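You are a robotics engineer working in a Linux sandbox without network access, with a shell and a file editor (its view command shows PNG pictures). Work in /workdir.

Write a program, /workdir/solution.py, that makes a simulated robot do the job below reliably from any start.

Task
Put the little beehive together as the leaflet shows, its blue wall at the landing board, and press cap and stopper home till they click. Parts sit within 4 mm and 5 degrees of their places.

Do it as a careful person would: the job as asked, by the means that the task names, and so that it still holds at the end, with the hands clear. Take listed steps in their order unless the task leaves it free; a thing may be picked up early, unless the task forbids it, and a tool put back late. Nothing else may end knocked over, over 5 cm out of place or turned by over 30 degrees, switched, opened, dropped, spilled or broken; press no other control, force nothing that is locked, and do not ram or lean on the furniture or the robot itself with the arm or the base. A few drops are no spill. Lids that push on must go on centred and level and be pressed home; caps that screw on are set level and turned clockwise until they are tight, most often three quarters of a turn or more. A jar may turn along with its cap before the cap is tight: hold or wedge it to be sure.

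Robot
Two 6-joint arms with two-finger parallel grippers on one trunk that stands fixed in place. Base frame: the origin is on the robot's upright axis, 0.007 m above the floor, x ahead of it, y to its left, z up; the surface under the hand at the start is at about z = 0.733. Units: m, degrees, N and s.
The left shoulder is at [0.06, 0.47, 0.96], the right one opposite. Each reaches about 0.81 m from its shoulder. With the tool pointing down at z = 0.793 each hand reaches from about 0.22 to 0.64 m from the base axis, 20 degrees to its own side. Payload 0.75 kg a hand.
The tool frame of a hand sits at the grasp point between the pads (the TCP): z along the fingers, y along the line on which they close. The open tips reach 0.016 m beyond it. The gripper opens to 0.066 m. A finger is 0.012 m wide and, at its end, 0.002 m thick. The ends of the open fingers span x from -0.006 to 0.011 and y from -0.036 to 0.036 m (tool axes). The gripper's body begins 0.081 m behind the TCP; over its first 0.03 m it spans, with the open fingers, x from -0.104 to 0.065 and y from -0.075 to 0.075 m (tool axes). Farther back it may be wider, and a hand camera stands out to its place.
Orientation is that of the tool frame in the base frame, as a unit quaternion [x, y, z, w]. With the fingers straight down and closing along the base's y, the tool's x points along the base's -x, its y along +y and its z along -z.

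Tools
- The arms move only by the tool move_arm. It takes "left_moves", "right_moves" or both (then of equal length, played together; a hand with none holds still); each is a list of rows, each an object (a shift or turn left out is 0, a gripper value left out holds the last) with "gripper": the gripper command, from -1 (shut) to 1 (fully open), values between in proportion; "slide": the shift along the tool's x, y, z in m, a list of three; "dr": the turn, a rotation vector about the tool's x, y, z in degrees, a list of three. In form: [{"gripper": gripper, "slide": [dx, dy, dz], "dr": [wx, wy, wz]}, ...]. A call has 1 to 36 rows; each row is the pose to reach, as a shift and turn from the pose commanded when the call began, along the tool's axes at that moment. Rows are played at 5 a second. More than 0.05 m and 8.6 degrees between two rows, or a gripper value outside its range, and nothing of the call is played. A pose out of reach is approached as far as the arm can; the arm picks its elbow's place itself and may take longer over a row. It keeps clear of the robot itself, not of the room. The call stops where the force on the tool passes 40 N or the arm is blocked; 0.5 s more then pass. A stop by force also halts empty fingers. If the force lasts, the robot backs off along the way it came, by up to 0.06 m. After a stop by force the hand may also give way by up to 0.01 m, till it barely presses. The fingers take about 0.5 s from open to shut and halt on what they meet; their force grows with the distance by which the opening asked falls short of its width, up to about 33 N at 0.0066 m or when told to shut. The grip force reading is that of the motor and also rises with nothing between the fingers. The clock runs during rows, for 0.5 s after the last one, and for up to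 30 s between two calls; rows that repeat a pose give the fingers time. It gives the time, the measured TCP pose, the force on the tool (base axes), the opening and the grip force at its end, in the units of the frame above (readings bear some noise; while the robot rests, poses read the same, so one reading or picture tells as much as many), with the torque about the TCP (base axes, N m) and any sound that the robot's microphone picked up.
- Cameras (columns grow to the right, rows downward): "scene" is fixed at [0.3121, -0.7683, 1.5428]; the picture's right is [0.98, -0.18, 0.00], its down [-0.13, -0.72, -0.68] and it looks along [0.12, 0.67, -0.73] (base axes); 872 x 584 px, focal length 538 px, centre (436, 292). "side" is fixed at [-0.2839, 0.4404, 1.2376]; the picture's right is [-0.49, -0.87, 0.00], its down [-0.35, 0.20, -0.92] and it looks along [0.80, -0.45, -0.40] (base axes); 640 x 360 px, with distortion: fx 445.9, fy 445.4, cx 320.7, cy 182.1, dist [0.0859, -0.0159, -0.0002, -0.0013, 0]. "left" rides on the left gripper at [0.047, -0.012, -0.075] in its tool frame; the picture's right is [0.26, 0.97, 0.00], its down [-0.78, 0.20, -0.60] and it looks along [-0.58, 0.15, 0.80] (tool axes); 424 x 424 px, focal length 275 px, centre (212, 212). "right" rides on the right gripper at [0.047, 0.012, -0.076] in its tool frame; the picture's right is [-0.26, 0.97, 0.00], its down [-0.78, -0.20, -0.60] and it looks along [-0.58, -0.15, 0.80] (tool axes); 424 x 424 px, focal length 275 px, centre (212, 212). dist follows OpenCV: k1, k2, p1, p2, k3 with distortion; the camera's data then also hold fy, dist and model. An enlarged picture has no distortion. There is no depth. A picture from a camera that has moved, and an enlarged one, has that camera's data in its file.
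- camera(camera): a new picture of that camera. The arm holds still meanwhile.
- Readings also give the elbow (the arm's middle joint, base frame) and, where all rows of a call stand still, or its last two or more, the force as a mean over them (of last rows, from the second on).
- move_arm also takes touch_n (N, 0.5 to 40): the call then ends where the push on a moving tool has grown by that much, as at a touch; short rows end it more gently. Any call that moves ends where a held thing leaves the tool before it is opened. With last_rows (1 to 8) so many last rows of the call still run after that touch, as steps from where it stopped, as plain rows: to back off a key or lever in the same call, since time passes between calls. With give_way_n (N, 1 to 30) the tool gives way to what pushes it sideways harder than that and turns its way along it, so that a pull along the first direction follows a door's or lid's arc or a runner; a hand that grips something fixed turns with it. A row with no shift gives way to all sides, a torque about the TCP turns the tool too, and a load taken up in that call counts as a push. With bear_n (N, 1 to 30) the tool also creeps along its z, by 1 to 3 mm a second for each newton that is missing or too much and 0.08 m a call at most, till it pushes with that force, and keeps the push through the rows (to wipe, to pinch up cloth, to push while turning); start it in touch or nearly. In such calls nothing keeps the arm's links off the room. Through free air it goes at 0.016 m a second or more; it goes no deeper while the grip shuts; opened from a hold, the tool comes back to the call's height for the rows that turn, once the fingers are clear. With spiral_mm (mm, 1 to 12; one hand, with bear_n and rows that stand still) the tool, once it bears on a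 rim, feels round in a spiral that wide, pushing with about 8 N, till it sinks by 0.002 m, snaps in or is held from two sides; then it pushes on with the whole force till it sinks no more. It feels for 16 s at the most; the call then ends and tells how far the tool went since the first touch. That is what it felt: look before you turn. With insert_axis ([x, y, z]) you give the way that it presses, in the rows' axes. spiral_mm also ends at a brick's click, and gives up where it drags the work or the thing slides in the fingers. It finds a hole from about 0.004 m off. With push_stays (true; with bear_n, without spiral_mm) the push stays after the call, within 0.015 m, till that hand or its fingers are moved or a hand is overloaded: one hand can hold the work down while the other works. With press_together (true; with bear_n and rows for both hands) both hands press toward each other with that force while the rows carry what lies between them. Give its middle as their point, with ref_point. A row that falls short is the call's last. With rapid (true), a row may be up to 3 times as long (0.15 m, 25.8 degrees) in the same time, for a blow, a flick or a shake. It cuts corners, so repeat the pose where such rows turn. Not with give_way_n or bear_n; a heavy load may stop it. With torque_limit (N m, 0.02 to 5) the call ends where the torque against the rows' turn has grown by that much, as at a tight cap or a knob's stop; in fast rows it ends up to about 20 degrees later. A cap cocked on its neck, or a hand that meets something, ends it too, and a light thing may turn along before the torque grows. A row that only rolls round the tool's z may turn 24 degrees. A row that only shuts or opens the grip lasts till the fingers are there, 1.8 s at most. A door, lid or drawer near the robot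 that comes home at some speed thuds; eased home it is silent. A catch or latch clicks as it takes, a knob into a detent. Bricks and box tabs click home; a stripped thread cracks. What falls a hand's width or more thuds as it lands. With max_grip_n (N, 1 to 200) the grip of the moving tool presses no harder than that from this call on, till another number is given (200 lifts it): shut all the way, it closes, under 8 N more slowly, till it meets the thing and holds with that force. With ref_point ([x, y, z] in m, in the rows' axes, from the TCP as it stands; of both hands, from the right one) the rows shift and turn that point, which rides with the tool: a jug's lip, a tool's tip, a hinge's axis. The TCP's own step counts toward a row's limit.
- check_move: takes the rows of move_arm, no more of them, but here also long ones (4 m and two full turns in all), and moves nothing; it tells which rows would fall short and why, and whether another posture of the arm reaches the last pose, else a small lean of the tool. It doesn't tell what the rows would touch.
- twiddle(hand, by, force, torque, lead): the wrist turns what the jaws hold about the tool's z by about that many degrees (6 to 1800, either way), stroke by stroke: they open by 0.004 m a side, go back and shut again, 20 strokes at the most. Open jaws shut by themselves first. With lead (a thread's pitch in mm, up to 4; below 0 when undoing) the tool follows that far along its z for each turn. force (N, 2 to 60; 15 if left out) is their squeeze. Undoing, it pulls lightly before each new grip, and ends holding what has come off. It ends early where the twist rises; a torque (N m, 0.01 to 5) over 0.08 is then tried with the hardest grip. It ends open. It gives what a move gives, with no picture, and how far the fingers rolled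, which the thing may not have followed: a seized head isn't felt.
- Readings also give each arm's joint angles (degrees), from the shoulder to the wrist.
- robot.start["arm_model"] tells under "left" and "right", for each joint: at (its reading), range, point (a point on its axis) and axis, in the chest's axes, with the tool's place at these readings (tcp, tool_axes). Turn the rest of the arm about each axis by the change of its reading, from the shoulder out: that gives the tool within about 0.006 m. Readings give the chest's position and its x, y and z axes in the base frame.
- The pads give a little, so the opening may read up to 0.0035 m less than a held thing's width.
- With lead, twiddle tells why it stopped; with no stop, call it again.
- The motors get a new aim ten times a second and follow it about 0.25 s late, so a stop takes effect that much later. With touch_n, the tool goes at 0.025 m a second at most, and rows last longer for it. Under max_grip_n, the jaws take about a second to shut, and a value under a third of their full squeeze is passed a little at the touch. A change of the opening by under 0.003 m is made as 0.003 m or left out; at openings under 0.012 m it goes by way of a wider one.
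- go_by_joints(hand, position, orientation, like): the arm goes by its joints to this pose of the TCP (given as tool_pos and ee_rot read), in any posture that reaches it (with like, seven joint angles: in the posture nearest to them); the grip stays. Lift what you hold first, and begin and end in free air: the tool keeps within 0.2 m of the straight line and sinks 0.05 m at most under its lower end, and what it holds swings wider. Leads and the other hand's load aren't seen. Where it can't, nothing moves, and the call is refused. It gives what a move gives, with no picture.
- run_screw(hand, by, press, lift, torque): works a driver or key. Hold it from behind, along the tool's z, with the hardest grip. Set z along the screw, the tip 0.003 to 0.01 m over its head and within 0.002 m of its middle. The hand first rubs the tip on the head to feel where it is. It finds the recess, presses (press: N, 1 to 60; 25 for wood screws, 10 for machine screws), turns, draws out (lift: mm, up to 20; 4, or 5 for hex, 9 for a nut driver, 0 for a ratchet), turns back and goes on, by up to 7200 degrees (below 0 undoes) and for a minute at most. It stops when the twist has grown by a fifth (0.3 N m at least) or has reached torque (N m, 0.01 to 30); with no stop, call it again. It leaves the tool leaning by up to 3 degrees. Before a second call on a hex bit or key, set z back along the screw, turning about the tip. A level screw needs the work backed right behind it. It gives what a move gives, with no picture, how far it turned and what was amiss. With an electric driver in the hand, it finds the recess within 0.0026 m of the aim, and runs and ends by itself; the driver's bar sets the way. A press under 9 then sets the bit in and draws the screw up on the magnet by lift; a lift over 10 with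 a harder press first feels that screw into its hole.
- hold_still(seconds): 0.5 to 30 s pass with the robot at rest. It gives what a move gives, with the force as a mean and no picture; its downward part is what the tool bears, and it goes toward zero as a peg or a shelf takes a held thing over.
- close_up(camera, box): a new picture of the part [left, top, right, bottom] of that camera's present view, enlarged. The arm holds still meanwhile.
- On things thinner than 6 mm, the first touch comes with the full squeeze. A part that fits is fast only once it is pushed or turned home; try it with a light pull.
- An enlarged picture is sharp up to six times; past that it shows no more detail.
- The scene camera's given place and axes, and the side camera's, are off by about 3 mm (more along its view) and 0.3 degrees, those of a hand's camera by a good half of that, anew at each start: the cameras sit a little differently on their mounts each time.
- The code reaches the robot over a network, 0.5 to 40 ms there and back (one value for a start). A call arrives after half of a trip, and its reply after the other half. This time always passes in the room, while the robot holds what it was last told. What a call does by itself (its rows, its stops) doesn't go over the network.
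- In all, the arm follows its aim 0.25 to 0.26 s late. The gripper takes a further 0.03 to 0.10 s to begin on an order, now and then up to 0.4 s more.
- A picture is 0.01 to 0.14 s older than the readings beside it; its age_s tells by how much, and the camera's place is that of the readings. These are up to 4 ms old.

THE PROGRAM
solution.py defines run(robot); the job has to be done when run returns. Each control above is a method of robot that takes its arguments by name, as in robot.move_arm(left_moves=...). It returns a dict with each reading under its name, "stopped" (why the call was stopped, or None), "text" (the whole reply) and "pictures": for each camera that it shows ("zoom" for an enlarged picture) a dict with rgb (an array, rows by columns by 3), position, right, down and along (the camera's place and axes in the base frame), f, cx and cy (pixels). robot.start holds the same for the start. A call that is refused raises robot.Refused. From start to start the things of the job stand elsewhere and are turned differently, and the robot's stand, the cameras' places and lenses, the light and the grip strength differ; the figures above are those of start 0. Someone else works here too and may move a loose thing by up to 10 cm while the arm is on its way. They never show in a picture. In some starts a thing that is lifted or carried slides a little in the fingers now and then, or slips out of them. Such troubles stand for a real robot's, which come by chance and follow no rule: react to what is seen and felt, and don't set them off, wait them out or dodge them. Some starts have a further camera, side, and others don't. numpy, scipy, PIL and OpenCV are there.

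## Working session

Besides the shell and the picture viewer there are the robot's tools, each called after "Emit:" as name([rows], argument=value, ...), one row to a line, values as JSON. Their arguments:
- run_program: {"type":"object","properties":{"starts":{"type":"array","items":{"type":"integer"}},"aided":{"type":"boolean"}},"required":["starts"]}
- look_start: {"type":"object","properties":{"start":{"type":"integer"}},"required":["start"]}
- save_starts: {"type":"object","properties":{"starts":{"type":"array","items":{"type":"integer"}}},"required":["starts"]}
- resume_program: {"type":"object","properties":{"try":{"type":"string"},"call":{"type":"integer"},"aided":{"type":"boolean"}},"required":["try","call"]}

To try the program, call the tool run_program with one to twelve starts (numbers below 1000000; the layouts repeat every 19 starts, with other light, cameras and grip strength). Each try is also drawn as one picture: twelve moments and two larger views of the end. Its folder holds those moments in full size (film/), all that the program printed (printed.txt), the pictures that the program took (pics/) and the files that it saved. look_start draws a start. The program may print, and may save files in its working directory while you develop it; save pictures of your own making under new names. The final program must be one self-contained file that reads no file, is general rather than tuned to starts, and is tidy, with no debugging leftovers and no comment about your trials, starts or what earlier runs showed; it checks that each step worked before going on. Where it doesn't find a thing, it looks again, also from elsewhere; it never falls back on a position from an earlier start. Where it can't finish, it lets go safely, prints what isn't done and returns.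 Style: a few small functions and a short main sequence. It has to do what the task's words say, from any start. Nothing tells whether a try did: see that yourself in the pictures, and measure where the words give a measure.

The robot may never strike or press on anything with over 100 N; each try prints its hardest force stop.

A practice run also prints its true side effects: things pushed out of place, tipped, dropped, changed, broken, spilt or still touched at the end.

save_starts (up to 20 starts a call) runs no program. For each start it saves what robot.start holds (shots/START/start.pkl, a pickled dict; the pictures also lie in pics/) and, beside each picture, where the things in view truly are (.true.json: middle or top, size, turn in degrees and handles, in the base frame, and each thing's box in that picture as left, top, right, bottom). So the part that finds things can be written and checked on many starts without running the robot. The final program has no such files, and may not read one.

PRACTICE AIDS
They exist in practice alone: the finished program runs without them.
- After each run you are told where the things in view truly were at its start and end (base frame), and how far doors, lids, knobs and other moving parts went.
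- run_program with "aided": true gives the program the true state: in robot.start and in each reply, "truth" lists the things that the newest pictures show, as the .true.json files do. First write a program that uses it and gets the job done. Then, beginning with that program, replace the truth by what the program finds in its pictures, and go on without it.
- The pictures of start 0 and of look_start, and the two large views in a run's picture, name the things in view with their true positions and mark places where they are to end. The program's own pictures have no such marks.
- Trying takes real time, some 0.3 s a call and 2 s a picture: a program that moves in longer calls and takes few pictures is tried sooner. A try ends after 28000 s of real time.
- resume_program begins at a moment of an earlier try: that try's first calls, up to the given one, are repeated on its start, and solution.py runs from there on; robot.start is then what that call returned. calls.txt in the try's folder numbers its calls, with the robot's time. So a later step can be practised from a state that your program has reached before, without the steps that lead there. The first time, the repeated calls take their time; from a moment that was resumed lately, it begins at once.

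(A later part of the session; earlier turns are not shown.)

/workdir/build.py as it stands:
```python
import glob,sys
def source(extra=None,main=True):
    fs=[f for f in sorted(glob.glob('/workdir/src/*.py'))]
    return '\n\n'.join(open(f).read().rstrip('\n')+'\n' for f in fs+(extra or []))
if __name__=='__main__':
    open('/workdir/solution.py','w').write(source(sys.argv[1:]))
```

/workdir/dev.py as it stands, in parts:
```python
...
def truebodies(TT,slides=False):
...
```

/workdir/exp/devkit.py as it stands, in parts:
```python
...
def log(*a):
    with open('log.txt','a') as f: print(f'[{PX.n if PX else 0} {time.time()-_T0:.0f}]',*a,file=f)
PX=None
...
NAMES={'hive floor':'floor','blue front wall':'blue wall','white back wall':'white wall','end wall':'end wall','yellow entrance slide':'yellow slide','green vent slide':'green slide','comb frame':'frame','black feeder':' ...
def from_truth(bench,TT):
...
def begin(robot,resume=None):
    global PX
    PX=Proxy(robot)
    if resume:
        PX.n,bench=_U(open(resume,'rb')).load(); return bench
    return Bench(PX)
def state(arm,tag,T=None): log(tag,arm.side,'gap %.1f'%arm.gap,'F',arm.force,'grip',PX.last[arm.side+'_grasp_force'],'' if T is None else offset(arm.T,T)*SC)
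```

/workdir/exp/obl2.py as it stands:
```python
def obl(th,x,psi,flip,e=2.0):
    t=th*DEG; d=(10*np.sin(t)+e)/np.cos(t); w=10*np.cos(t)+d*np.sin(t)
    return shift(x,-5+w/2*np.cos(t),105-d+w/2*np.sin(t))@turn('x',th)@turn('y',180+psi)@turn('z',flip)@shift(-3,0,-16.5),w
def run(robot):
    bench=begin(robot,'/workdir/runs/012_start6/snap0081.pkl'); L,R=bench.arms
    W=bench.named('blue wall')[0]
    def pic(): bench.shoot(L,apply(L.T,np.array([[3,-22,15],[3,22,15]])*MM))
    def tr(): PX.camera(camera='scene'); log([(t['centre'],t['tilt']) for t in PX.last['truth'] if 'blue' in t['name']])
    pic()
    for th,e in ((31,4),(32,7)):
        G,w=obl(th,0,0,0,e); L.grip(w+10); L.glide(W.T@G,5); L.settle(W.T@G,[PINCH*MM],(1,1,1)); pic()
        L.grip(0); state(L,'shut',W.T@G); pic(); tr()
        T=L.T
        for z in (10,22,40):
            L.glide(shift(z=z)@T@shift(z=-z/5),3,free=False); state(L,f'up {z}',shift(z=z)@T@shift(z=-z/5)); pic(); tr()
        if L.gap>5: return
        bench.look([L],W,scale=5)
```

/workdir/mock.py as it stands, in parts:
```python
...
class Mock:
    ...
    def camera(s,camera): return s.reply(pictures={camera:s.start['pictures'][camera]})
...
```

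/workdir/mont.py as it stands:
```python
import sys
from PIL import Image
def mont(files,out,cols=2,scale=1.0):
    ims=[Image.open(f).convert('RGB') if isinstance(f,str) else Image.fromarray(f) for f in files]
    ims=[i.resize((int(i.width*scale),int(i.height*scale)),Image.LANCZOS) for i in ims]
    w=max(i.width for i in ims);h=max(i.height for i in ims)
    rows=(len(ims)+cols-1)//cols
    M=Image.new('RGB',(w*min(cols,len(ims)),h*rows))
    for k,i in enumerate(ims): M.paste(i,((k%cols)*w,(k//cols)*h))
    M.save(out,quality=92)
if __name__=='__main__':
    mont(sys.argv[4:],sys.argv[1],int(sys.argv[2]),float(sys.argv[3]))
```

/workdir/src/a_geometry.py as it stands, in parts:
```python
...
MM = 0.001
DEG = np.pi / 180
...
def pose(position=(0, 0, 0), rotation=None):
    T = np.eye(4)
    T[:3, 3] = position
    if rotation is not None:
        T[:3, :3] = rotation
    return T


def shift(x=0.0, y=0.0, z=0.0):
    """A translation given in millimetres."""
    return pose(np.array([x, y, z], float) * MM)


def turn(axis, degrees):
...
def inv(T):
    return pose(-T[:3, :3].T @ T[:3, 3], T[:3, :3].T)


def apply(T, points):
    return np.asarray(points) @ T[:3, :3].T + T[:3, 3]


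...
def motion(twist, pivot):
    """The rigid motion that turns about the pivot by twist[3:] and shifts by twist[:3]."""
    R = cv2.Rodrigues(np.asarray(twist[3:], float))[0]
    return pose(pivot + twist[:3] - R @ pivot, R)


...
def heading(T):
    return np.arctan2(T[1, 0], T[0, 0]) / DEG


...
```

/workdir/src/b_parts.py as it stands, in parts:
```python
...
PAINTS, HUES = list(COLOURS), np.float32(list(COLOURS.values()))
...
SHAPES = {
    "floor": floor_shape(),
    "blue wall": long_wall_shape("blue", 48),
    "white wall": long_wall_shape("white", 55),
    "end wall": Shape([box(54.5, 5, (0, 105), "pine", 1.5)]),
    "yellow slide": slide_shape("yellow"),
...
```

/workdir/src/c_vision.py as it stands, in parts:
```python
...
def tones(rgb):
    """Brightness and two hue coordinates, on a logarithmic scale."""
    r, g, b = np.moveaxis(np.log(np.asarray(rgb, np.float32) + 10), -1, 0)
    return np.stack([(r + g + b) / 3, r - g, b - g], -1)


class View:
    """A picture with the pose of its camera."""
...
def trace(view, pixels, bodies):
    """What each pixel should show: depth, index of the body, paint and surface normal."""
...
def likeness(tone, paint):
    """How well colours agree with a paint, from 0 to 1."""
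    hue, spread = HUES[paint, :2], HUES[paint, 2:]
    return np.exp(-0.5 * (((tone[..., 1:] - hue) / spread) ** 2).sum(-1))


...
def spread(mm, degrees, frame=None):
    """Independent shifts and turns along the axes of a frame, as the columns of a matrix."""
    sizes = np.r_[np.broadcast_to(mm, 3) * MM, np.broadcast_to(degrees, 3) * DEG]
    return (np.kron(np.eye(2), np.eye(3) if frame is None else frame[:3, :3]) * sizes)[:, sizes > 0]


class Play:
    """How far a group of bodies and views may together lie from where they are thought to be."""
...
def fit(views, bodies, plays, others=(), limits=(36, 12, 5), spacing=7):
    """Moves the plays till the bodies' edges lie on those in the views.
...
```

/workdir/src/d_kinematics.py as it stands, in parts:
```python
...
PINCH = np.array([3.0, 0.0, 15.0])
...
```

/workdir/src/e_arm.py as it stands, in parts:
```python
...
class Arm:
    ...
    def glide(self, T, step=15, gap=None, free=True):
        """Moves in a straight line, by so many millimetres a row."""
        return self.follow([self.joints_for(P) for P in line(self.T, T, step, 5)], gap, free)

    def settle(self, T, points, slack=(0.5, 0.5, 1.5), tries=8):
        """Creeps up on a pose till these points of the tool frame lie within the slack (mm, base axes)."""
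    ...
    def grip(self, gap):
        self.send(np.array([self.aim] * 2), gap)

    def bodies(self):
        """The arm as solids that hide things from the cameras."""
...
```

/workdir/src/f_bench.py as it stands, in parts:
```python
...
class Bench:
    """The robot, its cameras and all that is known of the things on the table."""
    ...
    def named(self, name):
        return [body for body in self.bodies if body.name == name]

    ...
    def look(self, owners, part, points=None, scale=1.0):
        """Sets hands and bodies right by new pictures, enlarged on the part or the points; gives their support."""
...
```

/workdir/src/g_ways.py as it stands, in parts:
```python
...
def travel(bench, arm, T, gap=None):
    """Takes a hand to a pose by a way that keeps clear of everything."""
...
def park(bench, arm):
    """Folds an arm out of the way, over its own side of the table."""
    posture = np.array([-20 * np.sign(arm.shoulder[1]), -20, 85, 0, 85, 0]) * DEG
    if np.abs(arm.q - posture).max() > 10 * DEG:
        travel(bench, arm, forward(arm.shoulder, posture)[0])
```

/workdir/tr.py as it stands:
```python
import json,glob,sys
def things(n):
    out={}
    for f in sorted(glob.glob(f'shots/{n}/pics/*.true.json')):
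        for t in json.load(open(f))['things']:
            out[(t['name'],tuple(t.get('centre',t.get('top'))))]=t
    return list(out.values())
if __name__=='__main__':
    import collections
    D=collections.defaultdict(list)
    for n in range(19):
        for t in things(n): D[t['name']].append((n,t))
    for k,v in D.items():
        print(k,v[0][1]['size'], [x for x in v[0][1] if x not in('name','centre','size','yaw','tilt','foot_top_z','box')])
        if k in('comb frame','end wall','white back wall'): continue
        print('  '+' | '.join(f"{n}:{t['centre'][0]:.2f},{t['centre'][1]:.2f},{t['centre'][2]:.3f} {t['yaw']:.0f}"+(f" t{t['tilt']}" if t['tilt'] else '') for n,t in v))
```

Emit:
resume_program(try="012_start6", call=81, aided=true)

```text
start 6: the program crashed; ended at 75 s after 8 calls; force stops 0; side effects: none; picture: runs/013_start6/film.png
truly, at the start (base frame, m): hive floor middle [0.581, -0.172, 0.809], turned -14.0 degrees; blue front wall middle [0.649, 0.095, 0.8], turned -121.0 degrees; white back wall middle [0.692, 0.069, 0.8], turned -121.0 degrees; end wall middle [0.61, 0.119, 0.8], turned -121.0 degrees; end wall middle [0.574, 0.141, 0.8], turned -121.0 degrees; yellow entrance slide middle [0.331, -0.064, 0.745], turned 154.0 degrees; green vent slide middle [0.43, -0.068, 0.76], turned -95.0 degrees; comb frame middle [0.454, 0.29, 0.79], turned -105.0 degrees; comb frame middle [0.443, 0.248, 0.79], turned -105.0 degrees; comb frame middle [0.432, 0.205, 0.79], turned -105.0 degrees; comb frame middle [0.42, 0.163, 0.79], turned -105.0 degrees; black feeder middle [0.409, 0.117, 0.79], turned -105.0 degrees; sugar slab middle [0.397, 0.073, 0.785], turned -105.0 degrees; crown board middle [0.316, -0.466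, 0.753], turned -105.0 degrees; queen cage middle [0.302, -0.189, 0.776], turned -14.0 degrees; hive roof middle [0.51, -0.503, 0.775], turned -94.0 degrees
truly, at the end (base frame, m): hive floor middle [0.581, -0.172, 0.809], turned -14.0 degrees; blue front wall middle [0.655, 0.092, 0.8], turned -121.0 degrees; white back wall middle [0.692, 0.069, 0.8], turned -121.0 degrees; end wall middle [0.61, 0.119, 0.8], turned -121.0 degrees; end wall middle [0.574, 0.141, 0.8], turned -121.0 degrees; yellow entrance slide middle [0.331, -0.064, 0.745], turned 154.0 degrees; green vent slide middle [0.43, -0.068, 0.76], turned -95.0 degrees; comb frame middle [0.454, 0.29, 0.79], turned -105.0 degrees; comb frame middle [0.443, 0.248, 0.79], turned -105.0 degrees; comb frame middle [0.432, 0.205, 0.79], turned -105.0 degrees; comb frame middle [0.42, 0.163, 0.79], turned -105.0 degrees; black feeder middle [0.409, 0.117, 0.79], turned -105.0 degrees; sugar slab middle [0.397, 0.073, 0.785], turned -105.0 degrees; crown board middle [0.316, -0.466, 0.753], turned -105.0 degrees; queen cage middle [0.302, -0.189, 0.776], turned -14.0 degrees; hive roof middle [0.51, -0.503, 0.775], turned -94.0 degrees
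Traceback (most recent call last):
  File "solution.py", line 957, in run
    L.glide(shift(z=z)@T@shift(z=-z/5),3,free=False); state(L,f'up {z}',shift(z=z)@T@shift(z=-z/5)); pic(); tr()
    ~~~~~~~^^^^^^^^^^^^^^^^^^^^^^^^^^^^^^^^^^^^^^^^^
  File "solution.py", line 690, in glide
    return self.follow([self.joints_for(P) for P in line(self.T, T, step, 5)], gap, free)
           ~~~~~~~~~~~^^^^^^^^^^^^^^^^^^^^^^^^^^^^^^^^^^^^^^^^^^^^^^^^^^^^^^^^^^^^^^^^^^^
  File "solution.py", line 678, in follow
    text = self.send(np.array(aims[1:]), gap)
  File "solution.py", line 665, in send
    raise Trouble(f"the {self.side} arm stopped: {reply['stopped']}")
<run_path>.Trouble: the left arm stopped: stopped in row 3 (left hand): the held thing left the tool; the commanded pose is now the measured one
```

```bash
cd /workdir && ./lg '013*'; cd runs/013*/pics;  rm /workdir/v/a.jpg; python3 /workdir/mont.py /workdir/v/a.jpg 3 0.9 $(ls *zoom.png | tail -6)
```

```text
[84 39] settle left 0 calls miss 0.60 [-0.1 0.6 0.2 -0. 0.3 0.1]
[86 41] shut left gap 12.2 F [4.8 -4.2 1.] grip 33.2 [-0.1 0.3 -1.2 0.1 0.2 0.]
[88 41] [([0.65, 0.095, 0.8], 0)]
[89 43] move_arm ['stopped in row 3 (left hand): the held thing left the tool; the commanded pose is now the measured one']
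```

View /workdir/v/a.jpg

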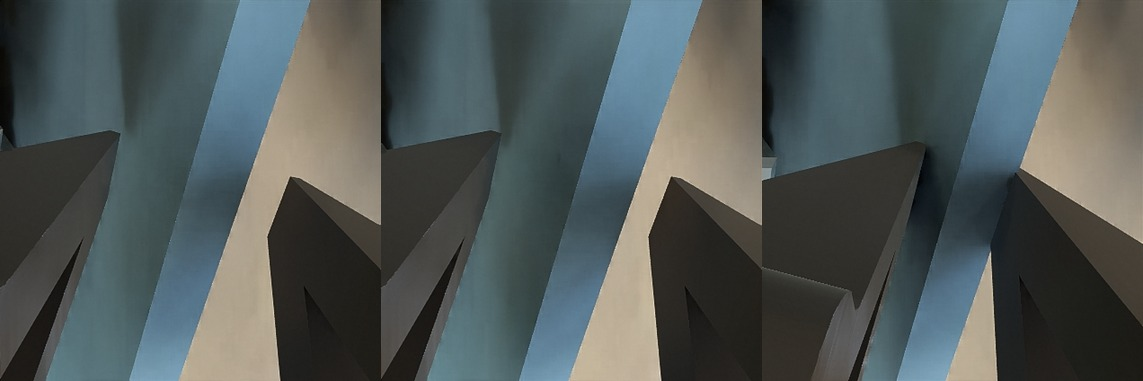

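```bash
cd /workdir && python3 - <<'E'
s=open('exp/obl2.py').read()
s=s.replace("((31,4),(32,7))","((32,9),)").replace("    pic()\n    for th","    for th").replace("for z in (10,22,40)","for z in (7,14,22,40)")
s=s.replace("def run(robot):","def run(robot):\n    try: go(robot)\n    except Trouble as e: log(e)\ndef go(robot):")
open('exp/obl2.py','w').write(s)
E
python3 build.py exp/devkit.py exp/obl2.py
```

```text
(no output)
```

Emit:
resume_program(try="012_start6", call=81, aided=true)

```text
start 6: the program ran to its end; ended at 85 s after 23 calls; force stops 0; side effects: mh front is still touched; picture: runs/014_start6/film.png
truly, at the start (base frame, m): hive floor middle [0.581, -0.172, 0.809], turned -14.0 degrees; blue front wall middle [0.649, 0.095, 0.8], turned -121.0 degrees; white back wall middle [0.692, 0.069, 0.8], turned -121.0 degrees; end wall middle [0.61, 0.119, 0.8], turned -121.0 degrees; end wall middle [0.574, 0.141, 0.8], turned -121.0 degrees; yellow entrance slide middle [0.331, -0.064, 0.745], turned 154.0 degrees; green vent slide middle [0.43, -0.068, 0.76], turned -95.0 degrees; comb frame middle [0.454, 0.29, 0.79], turned -105.0 degrees; comb frame middle [0.443, 0.248, 0.79], turned -105.0 degrees; comb frame middle [0.432, 0.205, 0.79], turned -105.0 degrees; comb frame middle [0.42, 0.163, 0.79], turned -105.0 degrees; black feeder middle [0.409, 0.117, 0.79], turned -105.0 degrees; sugar slab middle [0.397, 0.073, 0.785], turned -105.0 degrees; crown board middle [0.316, -0.466, 0.753], turned -105.0 degrees; queen cage middle [0.302, -0.189, 0.776], turned -14.0 degrees; hive roof middle [0.51, -0.503, 0.775], turned -94.0 degrees
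truly, at the end (base frame, m): hive floor middle [0.581, -0.172, 0.809], turned -14.0 degrees; blue front wall middle [0.668, 0.084, 0.851], turned -121.0 degrees; white back wall middle [0.702, 0.064, 0.8], turned -121.0 degrees; end wall middle [0.614, 0.117, 0.8], turned -121.0 degrees; end wall middle [0.577, 0.139, 0.8], turned -121.0 degrees; yellow entrance slide middle [0.331, -0.064, 0.745], turned 154.0 degrees; green vent slide middle [0.43, -0.068, 0.76], turned -95.0 degrees; comb frame middle [0.454, 0.29, 0.79], turned -105.0 degrees; comb frame middle [0.443, 0.248, 0.79], turned -105.0 degrees; comb frame middle [0.432, 0.205, 0.79], turned -105.0 degrees; comb frame middle [0.42, 0.163, 0.79], turned -105.0 degrees; black feeder middle [0.409, 0.117, 0.79], turned -105.0 degrees; sugar slab middle [0.397, 0.073, 0.785], turned -105.0 degrees; crown board middle [0.316, -0.466, 0.753], turned -105.0 degrees; queen cage middle [0.302, -0.189, 0.776], turned -14.0 degrees; hive roof middle [0.51, -0.503, 0.775], turned -94.0 degrees
```

```bash
cd /workdir && ./lg '014*'; cd runs/014*/pics;  rm /workdir/v/a.jpg; python3 /workdir/mont.py /workdir/v/a.jpg 6 0.55 $(ls *zoom.png | tail -6)
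```

```text
[88 5] settle left 5 calls miss 1.05 [0.8 -0.3 -0.6 -0.1 -0.3 -0.2]
[90 6] shut left gap 15.1 F [-1.9 2.1 2.] grip 33.3 [0.5 0.1 -1.5 -0.1 -0.1 0.]
[92 7] [([0.65, 0.095, 0.8], 1)]
[93 9] up 7 left gap 13.7 F [15.2 -10.4 -5.] grip 32.8 [1.6 -0.9 5.8 -0.4 -0.6 0.1]
[95 9] [([0.65, 0.095, 0.801], 5)]
[96 11] up 14 left gap 12.6 F [5. -3.2 -5.2] grip 32.9 [3.6 -1.9 10.6 -1. -1.2 0.]
[98 12] [([0.649, 0.095, 0.804], 7)]
[99 14] up 22 left gap 9.5 F [4. -3. -3.8] grip 32.9 [1.6 -0.8 3.9 -0.2 -0.6 0.1]
[101 15] [([0.665, 0.086, 0.821], 26)]
[102 18] up 40 left gap 9.2 F [18.6 -11.2 -1.6] grip 33.6 [-1.2 0.4 -3.3 0.2 0.5 0.1]
[104 19] [([0.668, 0.084, 0.851], 29)]
```

View /workdir/v/a.jpg

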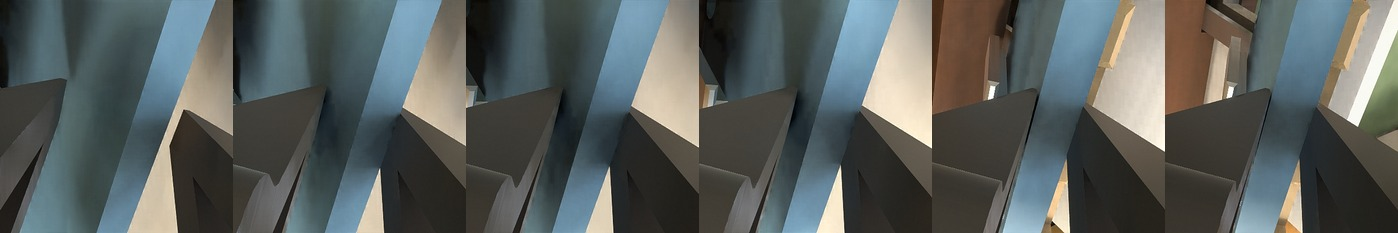

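```bash
cd /workdir
cat > exp/drag.py <<'E'
def run(robot):
    bench=begin(robot); from_truth(bench,robot.start['truth']); L,R=bench.arms
    def tr(tag,arm,T,name,frame):
        PX.camera(camera='scene'); t=[t for t in PX.last['truth'] if name in t['name']]
        state(arm,tag,T)
        if t:
            t=t[0]; P=pose(t['centre'])@turn('z',t['yaw'])@pose(-SHAPES[NAMES[t['name']]].middle); D=inv(frame)@P; H=inv(frame)@arm.T
            log('   obj',D[:3,3]*1e3,'%.0f'%heading(D),'tilt',t['tilt'],'hand',apply(H,PINCH*MM)*1e3)
    park(bench,R)
    rack=bench.named('wall rack')[0]; W=min(bench.named('end wall'),key=lambda b:b.T[0,3])
    G=shift(-35,0,75)@turn('x',6)@turn('y',170)@shift(*-PINCH)
    travel(bench,L,W.T@G@shift(z=-55),40); bench.look([L],W); L.glide(W.T@G); L.settle(W.T@G,[PINCH*MM],(2,2,2)); L.grip(0); T=L.T; F=rack.T.copy()
    def mv(T,F,d,a): return motion(np.r_[F[:3,:3]@d*MM,0,0,a*DEG],apply(T,PINCH*MM))@T
    for d,a in (((0,-25,0),0),((-50,0,0),0),((-50,0,0),0),((0,0,0),-20),((-50,0,0),-15),((-50,0,0),-15),((-50,-20,0),0),((0,0,0),25),((60,0,0),0)):
        T=mv(T,F,np.array(d),a); L.glide(T,8,free=False); tr(f'{d} {a}',L,T,'blue',F)
    L.grip(40); L.glide(shift(z=80)@L.T)
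    fl=bench.named('floor')[0]; F=fl.T.copy()
    G=shift(-101,-63,118)@turn('z',90)@turn('y',180)@shift(*-PINCH)
    travel(bench,R,fl.T@G@shift(z=-60)); bench.look([R],fl); R.glide(fl.T@G); R.settle(fl.T@G,[PINCH*MM],(2,2,2)); R.grip(0); T=R.T
    for d,a in (((-40,-25,0),0),((-25,40,0),0),((25,-40,0),0),((25,-40,0),0),((0,0,0),-20),((0,0,0),-20),((-25,40,0),-15)):
        T=mv(T,F,np.array(d),a); R.glide(T,8,free=False); tr(f'{d} {a}',R,T,'floor',F)
    R.glide(shift(z=60)@T,8,free=False); tr('lift',R,shift(z=60)@T,'floor',F); R.glide(T,8,free=False)
    R.grip(66); R.glide(shift(z=80)@R.T)
E
python3 build.py exp/devkit.py exp/drag.py; python3 mock.py 6 | tail -1
```

```text
(no output)
```

Emit:
run_program(starts=[6], aided=true)

```text
start 6: the program crashed; ended at 58 s after 50 calls; force stops 0; side effects: none; picture: runs/015_start6/film.png
truly, at the start (base frame, m): hive floor middle [0.581, -0.172, 0.809], turned -14.0 degrees; blue front wall middle [0.649, 0.095, 0.8], turned -121.0 degrees; white back wall middle [0.692, 0.069, 0.8], turned -121.0 degrees; end wall middle [0.61, 0.119, 0.8], turned -121.0 degrees; end wall middle [0.574, 0.141, 0.8], turned -121.0 degrees; yellow entrance slide middle [0.331, -0.064, 0.745], turned 154.0 degrees; green vent slide middle [0.43, -0.068, 0.76], turned -95.0 degrees; comb frame middle [0.454, 0.29, 0.79], turned -105.0 degrees; comb frame middle [0.443, 0.248, 0.79], turned -105.0 degrees; comb frame middle [0.432, 0.205, 0.79], turned -105.0 degrees; comb frame middle [0.42, 0.163, 0.79], turned -105.0 degrees; black feeder middle [0.409, 0.117, 0.79], turned -105.0 degrees; sugar slab middle [0.397, 0.073, 0.785], turned -105.0 degrees; crown board middle [0.316, -0.466, 0.753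], turned -105.0 degrees; queen cage middle [0.302, -0.189, 0.776], turned -14.0 degrees; hive roof middle [0.51, -0.503, 0.775], turned -94.0 degrees
truly, at the end (base frame, m): hive floor middle [0.487, -0.228, 0.809], turned -30.0 degrees; blue front wall middle [0.64, 0.113, 0.8], turned -126.0 degrees; white back wall middle [0.681, 0.083, 0.8], turned -126.0 degrees; end wall middle [0.603, 0.139, 0.8], turned -125.0 degrees; end wall middle [0.58, 0.389, 0.746], turned 126.0 degrees; yellow entrance slide middle [0.331, -0.064, 0.745], turned 155.0 degrees; green vent slide middle [0.411, -0.07, 0.763], turned -121.0 degrees; comb frame middle [0.454, 0.29, 0.79], turned -105.0 degrees; comb frame middle [0.443, 0.248, 0.79], turned -105.0 degrees; comb frame middle [0.432, 0.205, 0.79], turned -105.0 degrees; comb frame middle [0.42, 0.163, 0.79], turned -105.0 degrees; black feeder middle [0.409, 0.117, 0.79], turned -105.0 degrees; sugar slab middle [0.397, 0.073, 0.785], turned -105.0 degrees; crown board middle [0.316, -0.466, 0.753], turned -105.0 degrees; queen cage middle [0.302, -0.189, 0.776], turned -14.0 degrees; hive roof middle [0.51, -0.503, 0.775], turned -94.0 degrees
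Traceback (most recent call last):
  File "solution.py", line 964, in run
    R.glide(shift(z=60)@T,8,free=False); tr('lift',R,shift(z=60)@T,'floor',F); R.glide(T,8,free=False)
                                                                               ~~~~~~~^^^^^^^^^^^^^^^^
  File "solution.py", line 690, in glide
    return self.follow([self.joints_for(P) for P in line(self.T, T, step, 5)], gap, free)
           ~~~~~~~~~~~^^^^^^^^^^^^^^^^^^^^^^^^^^^^^^^^^^^^^^^^^^^^^^^^^^^^^^^^^^^^^^^^^^^
  File "solution.py", line 678, in follow
    text = self.send(np.array(aims[1:]), gap)
  File "solution.py", line 665, in send
    raise Trouble(f"the {self.side} arm stopped: {reply['stopped']}")
<run_path>.Trouble: the right arm stopped: stopped in row 4 (right hand): the held thing left the tool; the commanded pose is now the measured one
```

```bash
cd /workdir && ./lg '015*'
```

```text
[4 6] look end wall 0.52/338 moved [0.4 0.3 0.2 0.1 0.1 -0.2] left [0.8 0.8 -0.2 1.3 0.4 0.7] all 0.51 cpu 0.3
[5 7] settle left 0 calls miss 0.63 [-0.5 0.7 -0.9 -0. 0.2 0.6]
[8 11] (0, -25, 0) 0 left gap 9.2 F [18.5 -8.6 -0.2] grip 32.6 [-1.7 2.5 -1.7 0.4 0.8 -0.2]
[8 11] obj [-0.8 -8.2 6.1] 1 tilt 0 hand [-33.8 -109.5 81.9]
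[10 14] (-50, 0, 0) 0 left gap 8.8 F [-15.4 2.2 2.2] grip 33.4 [11.3 23.1 -3.1 0.9 -0.1 2.8]
[10 14] obj [-10.4 -17.5 6.1] -4 tilt 0 hand [-59. -110.1 83.3]
[12 18] (-50, 0, 0) 0 left gap 9.0 F [-14.5 4.4 0.6] grip 33.3 [4.2 10.4 -1.1 0.4 -0. 1.1]
[12 18] obj [-10.4 -17.5 6.1] -5 tilt 0 hand [-123.8 -110.6 81.3]
[14 20] (0, 0, 0) -20 left gap 9.0 F [-15.5 3.4 0.] grip 33.2 [-0.1 2. -0.2 0.3 -0. -0.1]
[14 20] obj [-10.4 -17.5 6.1] -5 tilt 0 hand [-133.2 -111.3 80.4]
[16 22] (-50, 0, 0) -15 left gap 9.0 F [-3.4 0.7 0.3] grip 33.2 [17.7 -4.4 -10.7 0.3 0.9 -0.3]
[16 22] obj [-10.4 -17.5 6.1] -5 tilt 0 hand [-179.7 -129.6 91.]
[18 25] (-50, 0, 0) -15 left gap 8.8 F [0.9 -0.2 -2.] grip 33.0 [44. -5.2 -6.2 0.4 1.3 -0.3]
[18 25] obj [-10.4 -17.5 6.1] -5 tilt 0 hand [-216.7 -152.4 86.4]
[20 27] (-50, -20, 0) 0 left gap 8.8 F [0.5 0.2 0.2] grip 33.0 [47.5 -2.4 -10.3 0.5 1.6 -0.3]
[20 27] obj [-10.4 -17.5 6.1] -5 tilt 0 hand [-262.6 -174. 90.5]
[22 29] (0, 0, 0) 25 left gap 8.8 F [-0.4 0.5 1.4] grip 33.2 [33.4 0.5 -10.9 0.2 1.7 0.1]
[22 29] obj [-10.4 -17.5 6.1] -5 tilt 0 hand [-267.5 -160.4 91.2]
[24 32] (60, 0, 0) 0 left gap 8.8 F [-4.7 0.7 -3.3] grip 33.0 [9. 0.6 -3.7 0.2 0.7 -0.1]
[24 32] obj [-10.4 -17.5 6.1] -5 tilt 0 hand [-219.9 -139.6 83.9]
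[29 37] look floor 0.52/805 moved [-0.1 -0.2 0.1 0. 0. 0.2] right [-1.1 4.9 -0.1 0.8 -2.8 1.6] all 0.36 cpu 0.4
[32 39] settle right 2 calls miss 0.66 [0.9 -0.6 0.7 -0.1 -0.2 0.3]
[35 43] (-40, -25, 0) 0 right gap 27.9 F [15. 6.8 4.2] grip 32.9 [-6.8 1.9 0.3 -0.5 0.9 0.5]
[35 43] obj [-32.3 -27.5 0.] -1 tilt 0 hand [-134. -88.8 116.8]
[37 46] (-25, 40, 0) 0 right gap 28.1 F [-6.2 -9.4 -0.6] grip 33.2 [-10.6 15. 1.9 0.5 0.1 4.8]
[37 46] obj [-45.9 -12.8 0.] -7 tilt 0 hand [-152.6 -60.8 115.3]
[39 48] (25, -40, 0) 0 right gap 27.9 F [5. 8.6 2.6] grip 33.1 [7.8 -11.2 4. -0.2 -0.7 -0.2]
[39 48] obj [-50.7 -19.7 0.] -1 tilt 0 hand [-151.7 -79.8 113.2]
[41 52] (25, -40, 0) 0 right gap 28.1 F [1.8 8.6 2.7] grip 32.6 [13.2 -16.3 6.3 -0.1 -1.1 -4.2]
[41 52] obj [-42.2 -41.9 0.] 8 tilt 0 hand [-133. -116.1 110.9]
[43 55] (0, 0, 0) -20 right gap 30.2 F [-5.1 1.3 -5.8] grip 32.8 [10.3 -13.7 4.2 0. -0.9 -6.3]
[43 55] obj [-27.3 -63.4 1.] -2 tilt 0 hand [-129.4 -118.1 113.1]
[45 57] (0, 0, 0) -20 right gap 32.8 F [-5.9 1.8 -3.1] grip 33.1 [7.3 -12.4 4. -0. -0.4 -4.8]
[45 57] obj [-18.9 -84.8 0.] -11 tilt 0 hand [-126.2 -118.7 113.3]
[47 59] (-25, 40, 0) -15 right gap 11.8 F [-6.9 -4.7 0.3] grip 33.0 [0.8 2.5 3.6 0.4 -0.2 -0.3]
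[47 59] obj [-44.2 -69. 0.] -17 tilt 0 hand [-141.4 -91.5 113.6]
[49 62] lift right gap 11.8 F [1.4 1.5 -11.2] grip 32.7 [1.9 2.2 17.9 1.1 -1.9 0.8]
[49 62] obj [-57. -73. 28.] -15 tilt 12 hand [-143. -91.7 159.5]
[50 63] move_arm ['stopped in row 4 (right hand): the held thing left the tool; the commanded pose is now the measured one']
```

```bash
cd /workdir
cat > t1.py <<'E'
from dev import *
from mock import Mock
import collections
D=collections.defaultdict(list); M=[]
for n in range(19):
    r=Mock(n,globals()); bench=Bench(r); B=truebodies(things(n),True); rb=[b for a in bench.arms for b in a.bodies()]
    for cam in ('scene','left','right'):
        v=View(r.start['pictures'][cam]); s=2 if cam=='scene' else 3
        fit([v],B,[Play([v],spread(5,0.4 if cam=='scene' else 3))],rb,(50,20,8,5))
        px=np.mgrid[0:v.size[0]:s,0:v.size[1]:s].reshape(2,-1).T.astype(float)
        d,o,p,_=trace(v,px,B+rb); t=v.tones[px[:,1].astype(int),px[:,0].astype(int)]
        ism=likeness(t,0)>0.2; m=np.median(t[ism],0); M.append(m)
        for k in range(len(PAINTS)):
            sel=(p==k)&(o>=0) if k else ism
            if sel.sum()>15: D[k].append(np.percentile(t[sel]-m,[20,50,80],axis=0))
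print(np.mean(M,0),np.std(M,0))
for k in sorted(D):
    a=np.array(D[k]); print(PAINTS[k],len(a),'med',np.median(a[:,1],0),'sd',a[:,1].std(0),'lo',np.median(a[:,0],0),'hi',np.median(a[:,2],0))
E
python3 t1.py
```

```text
[ 4.61 -0.1  -0.29] [0.15 0.02 0.03]
mat 57 med [0. 0. 0.] sd [0. 0. 0.] lo [-0.17 -0.02 -0.02] hi [0.14 0.02 0.02]
oak 49 med [-0.07  0.45 -0.17] sd [0.24 0.06 0.09] lo [-0.32  0.42 -0.32] hi [ 0.08  0.48 -0.13]
pine 55 med [ 0.36  0.34 -0.12] sd [0.29 0.04 0.07] lo [ 0.09  0.32 -0.16] hi [ 0.48  0.36 -0.09]
blue 55 med [-0.09 -0.12  0.33] sd [0.18 0.05 0.03] lo [-0.3  -0.15  0.29] hi [ 0.1  -0.08  0.36]
white 52 med [0.4  0.18 0.16] sd [0.24 0.01 0.02] lo [0.09 0.16 0.14] hi [0.67 0.2  0.2 ]
brown 55 med [-0.58  0.41 -0.03] sd [0.13 0.04 0.04] lo [-0.81  0.3  -0.13] hi [-0.34  0.46  0.08]
yellow 54 med [-0.15  0.37 -0.82] sd [0.34 0.07 0.22] lo [-0.48  0.34 -0.96] hi [ 0.17  0.43 -0.56]
green 42 med [-0.06 -0.24 -0.11] sd [0.22 0.1  0.08] lo [-0.16 -0.35 -0.2 ] hi [0.11 0.11 0.18]
zinc 37 med [0.3  0.13 0.24] sd [0.39 0.03 0.06] lo [0.2  0.11 0.2 ] hi [0.37 0.14 0.27]
black 41 med [-0.83  0.19  0.21] sd [0.22 0.05 0.05] lo [-1.36  0.15  0.12] hi [-0.53  0.24  0.25]
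robot 57 med [-0.71  0.18  0.17] sd [0.18 0.01 0.02] lo [-0.92  0.15  0.12] hi [-0.32  0.2   0.21]
```

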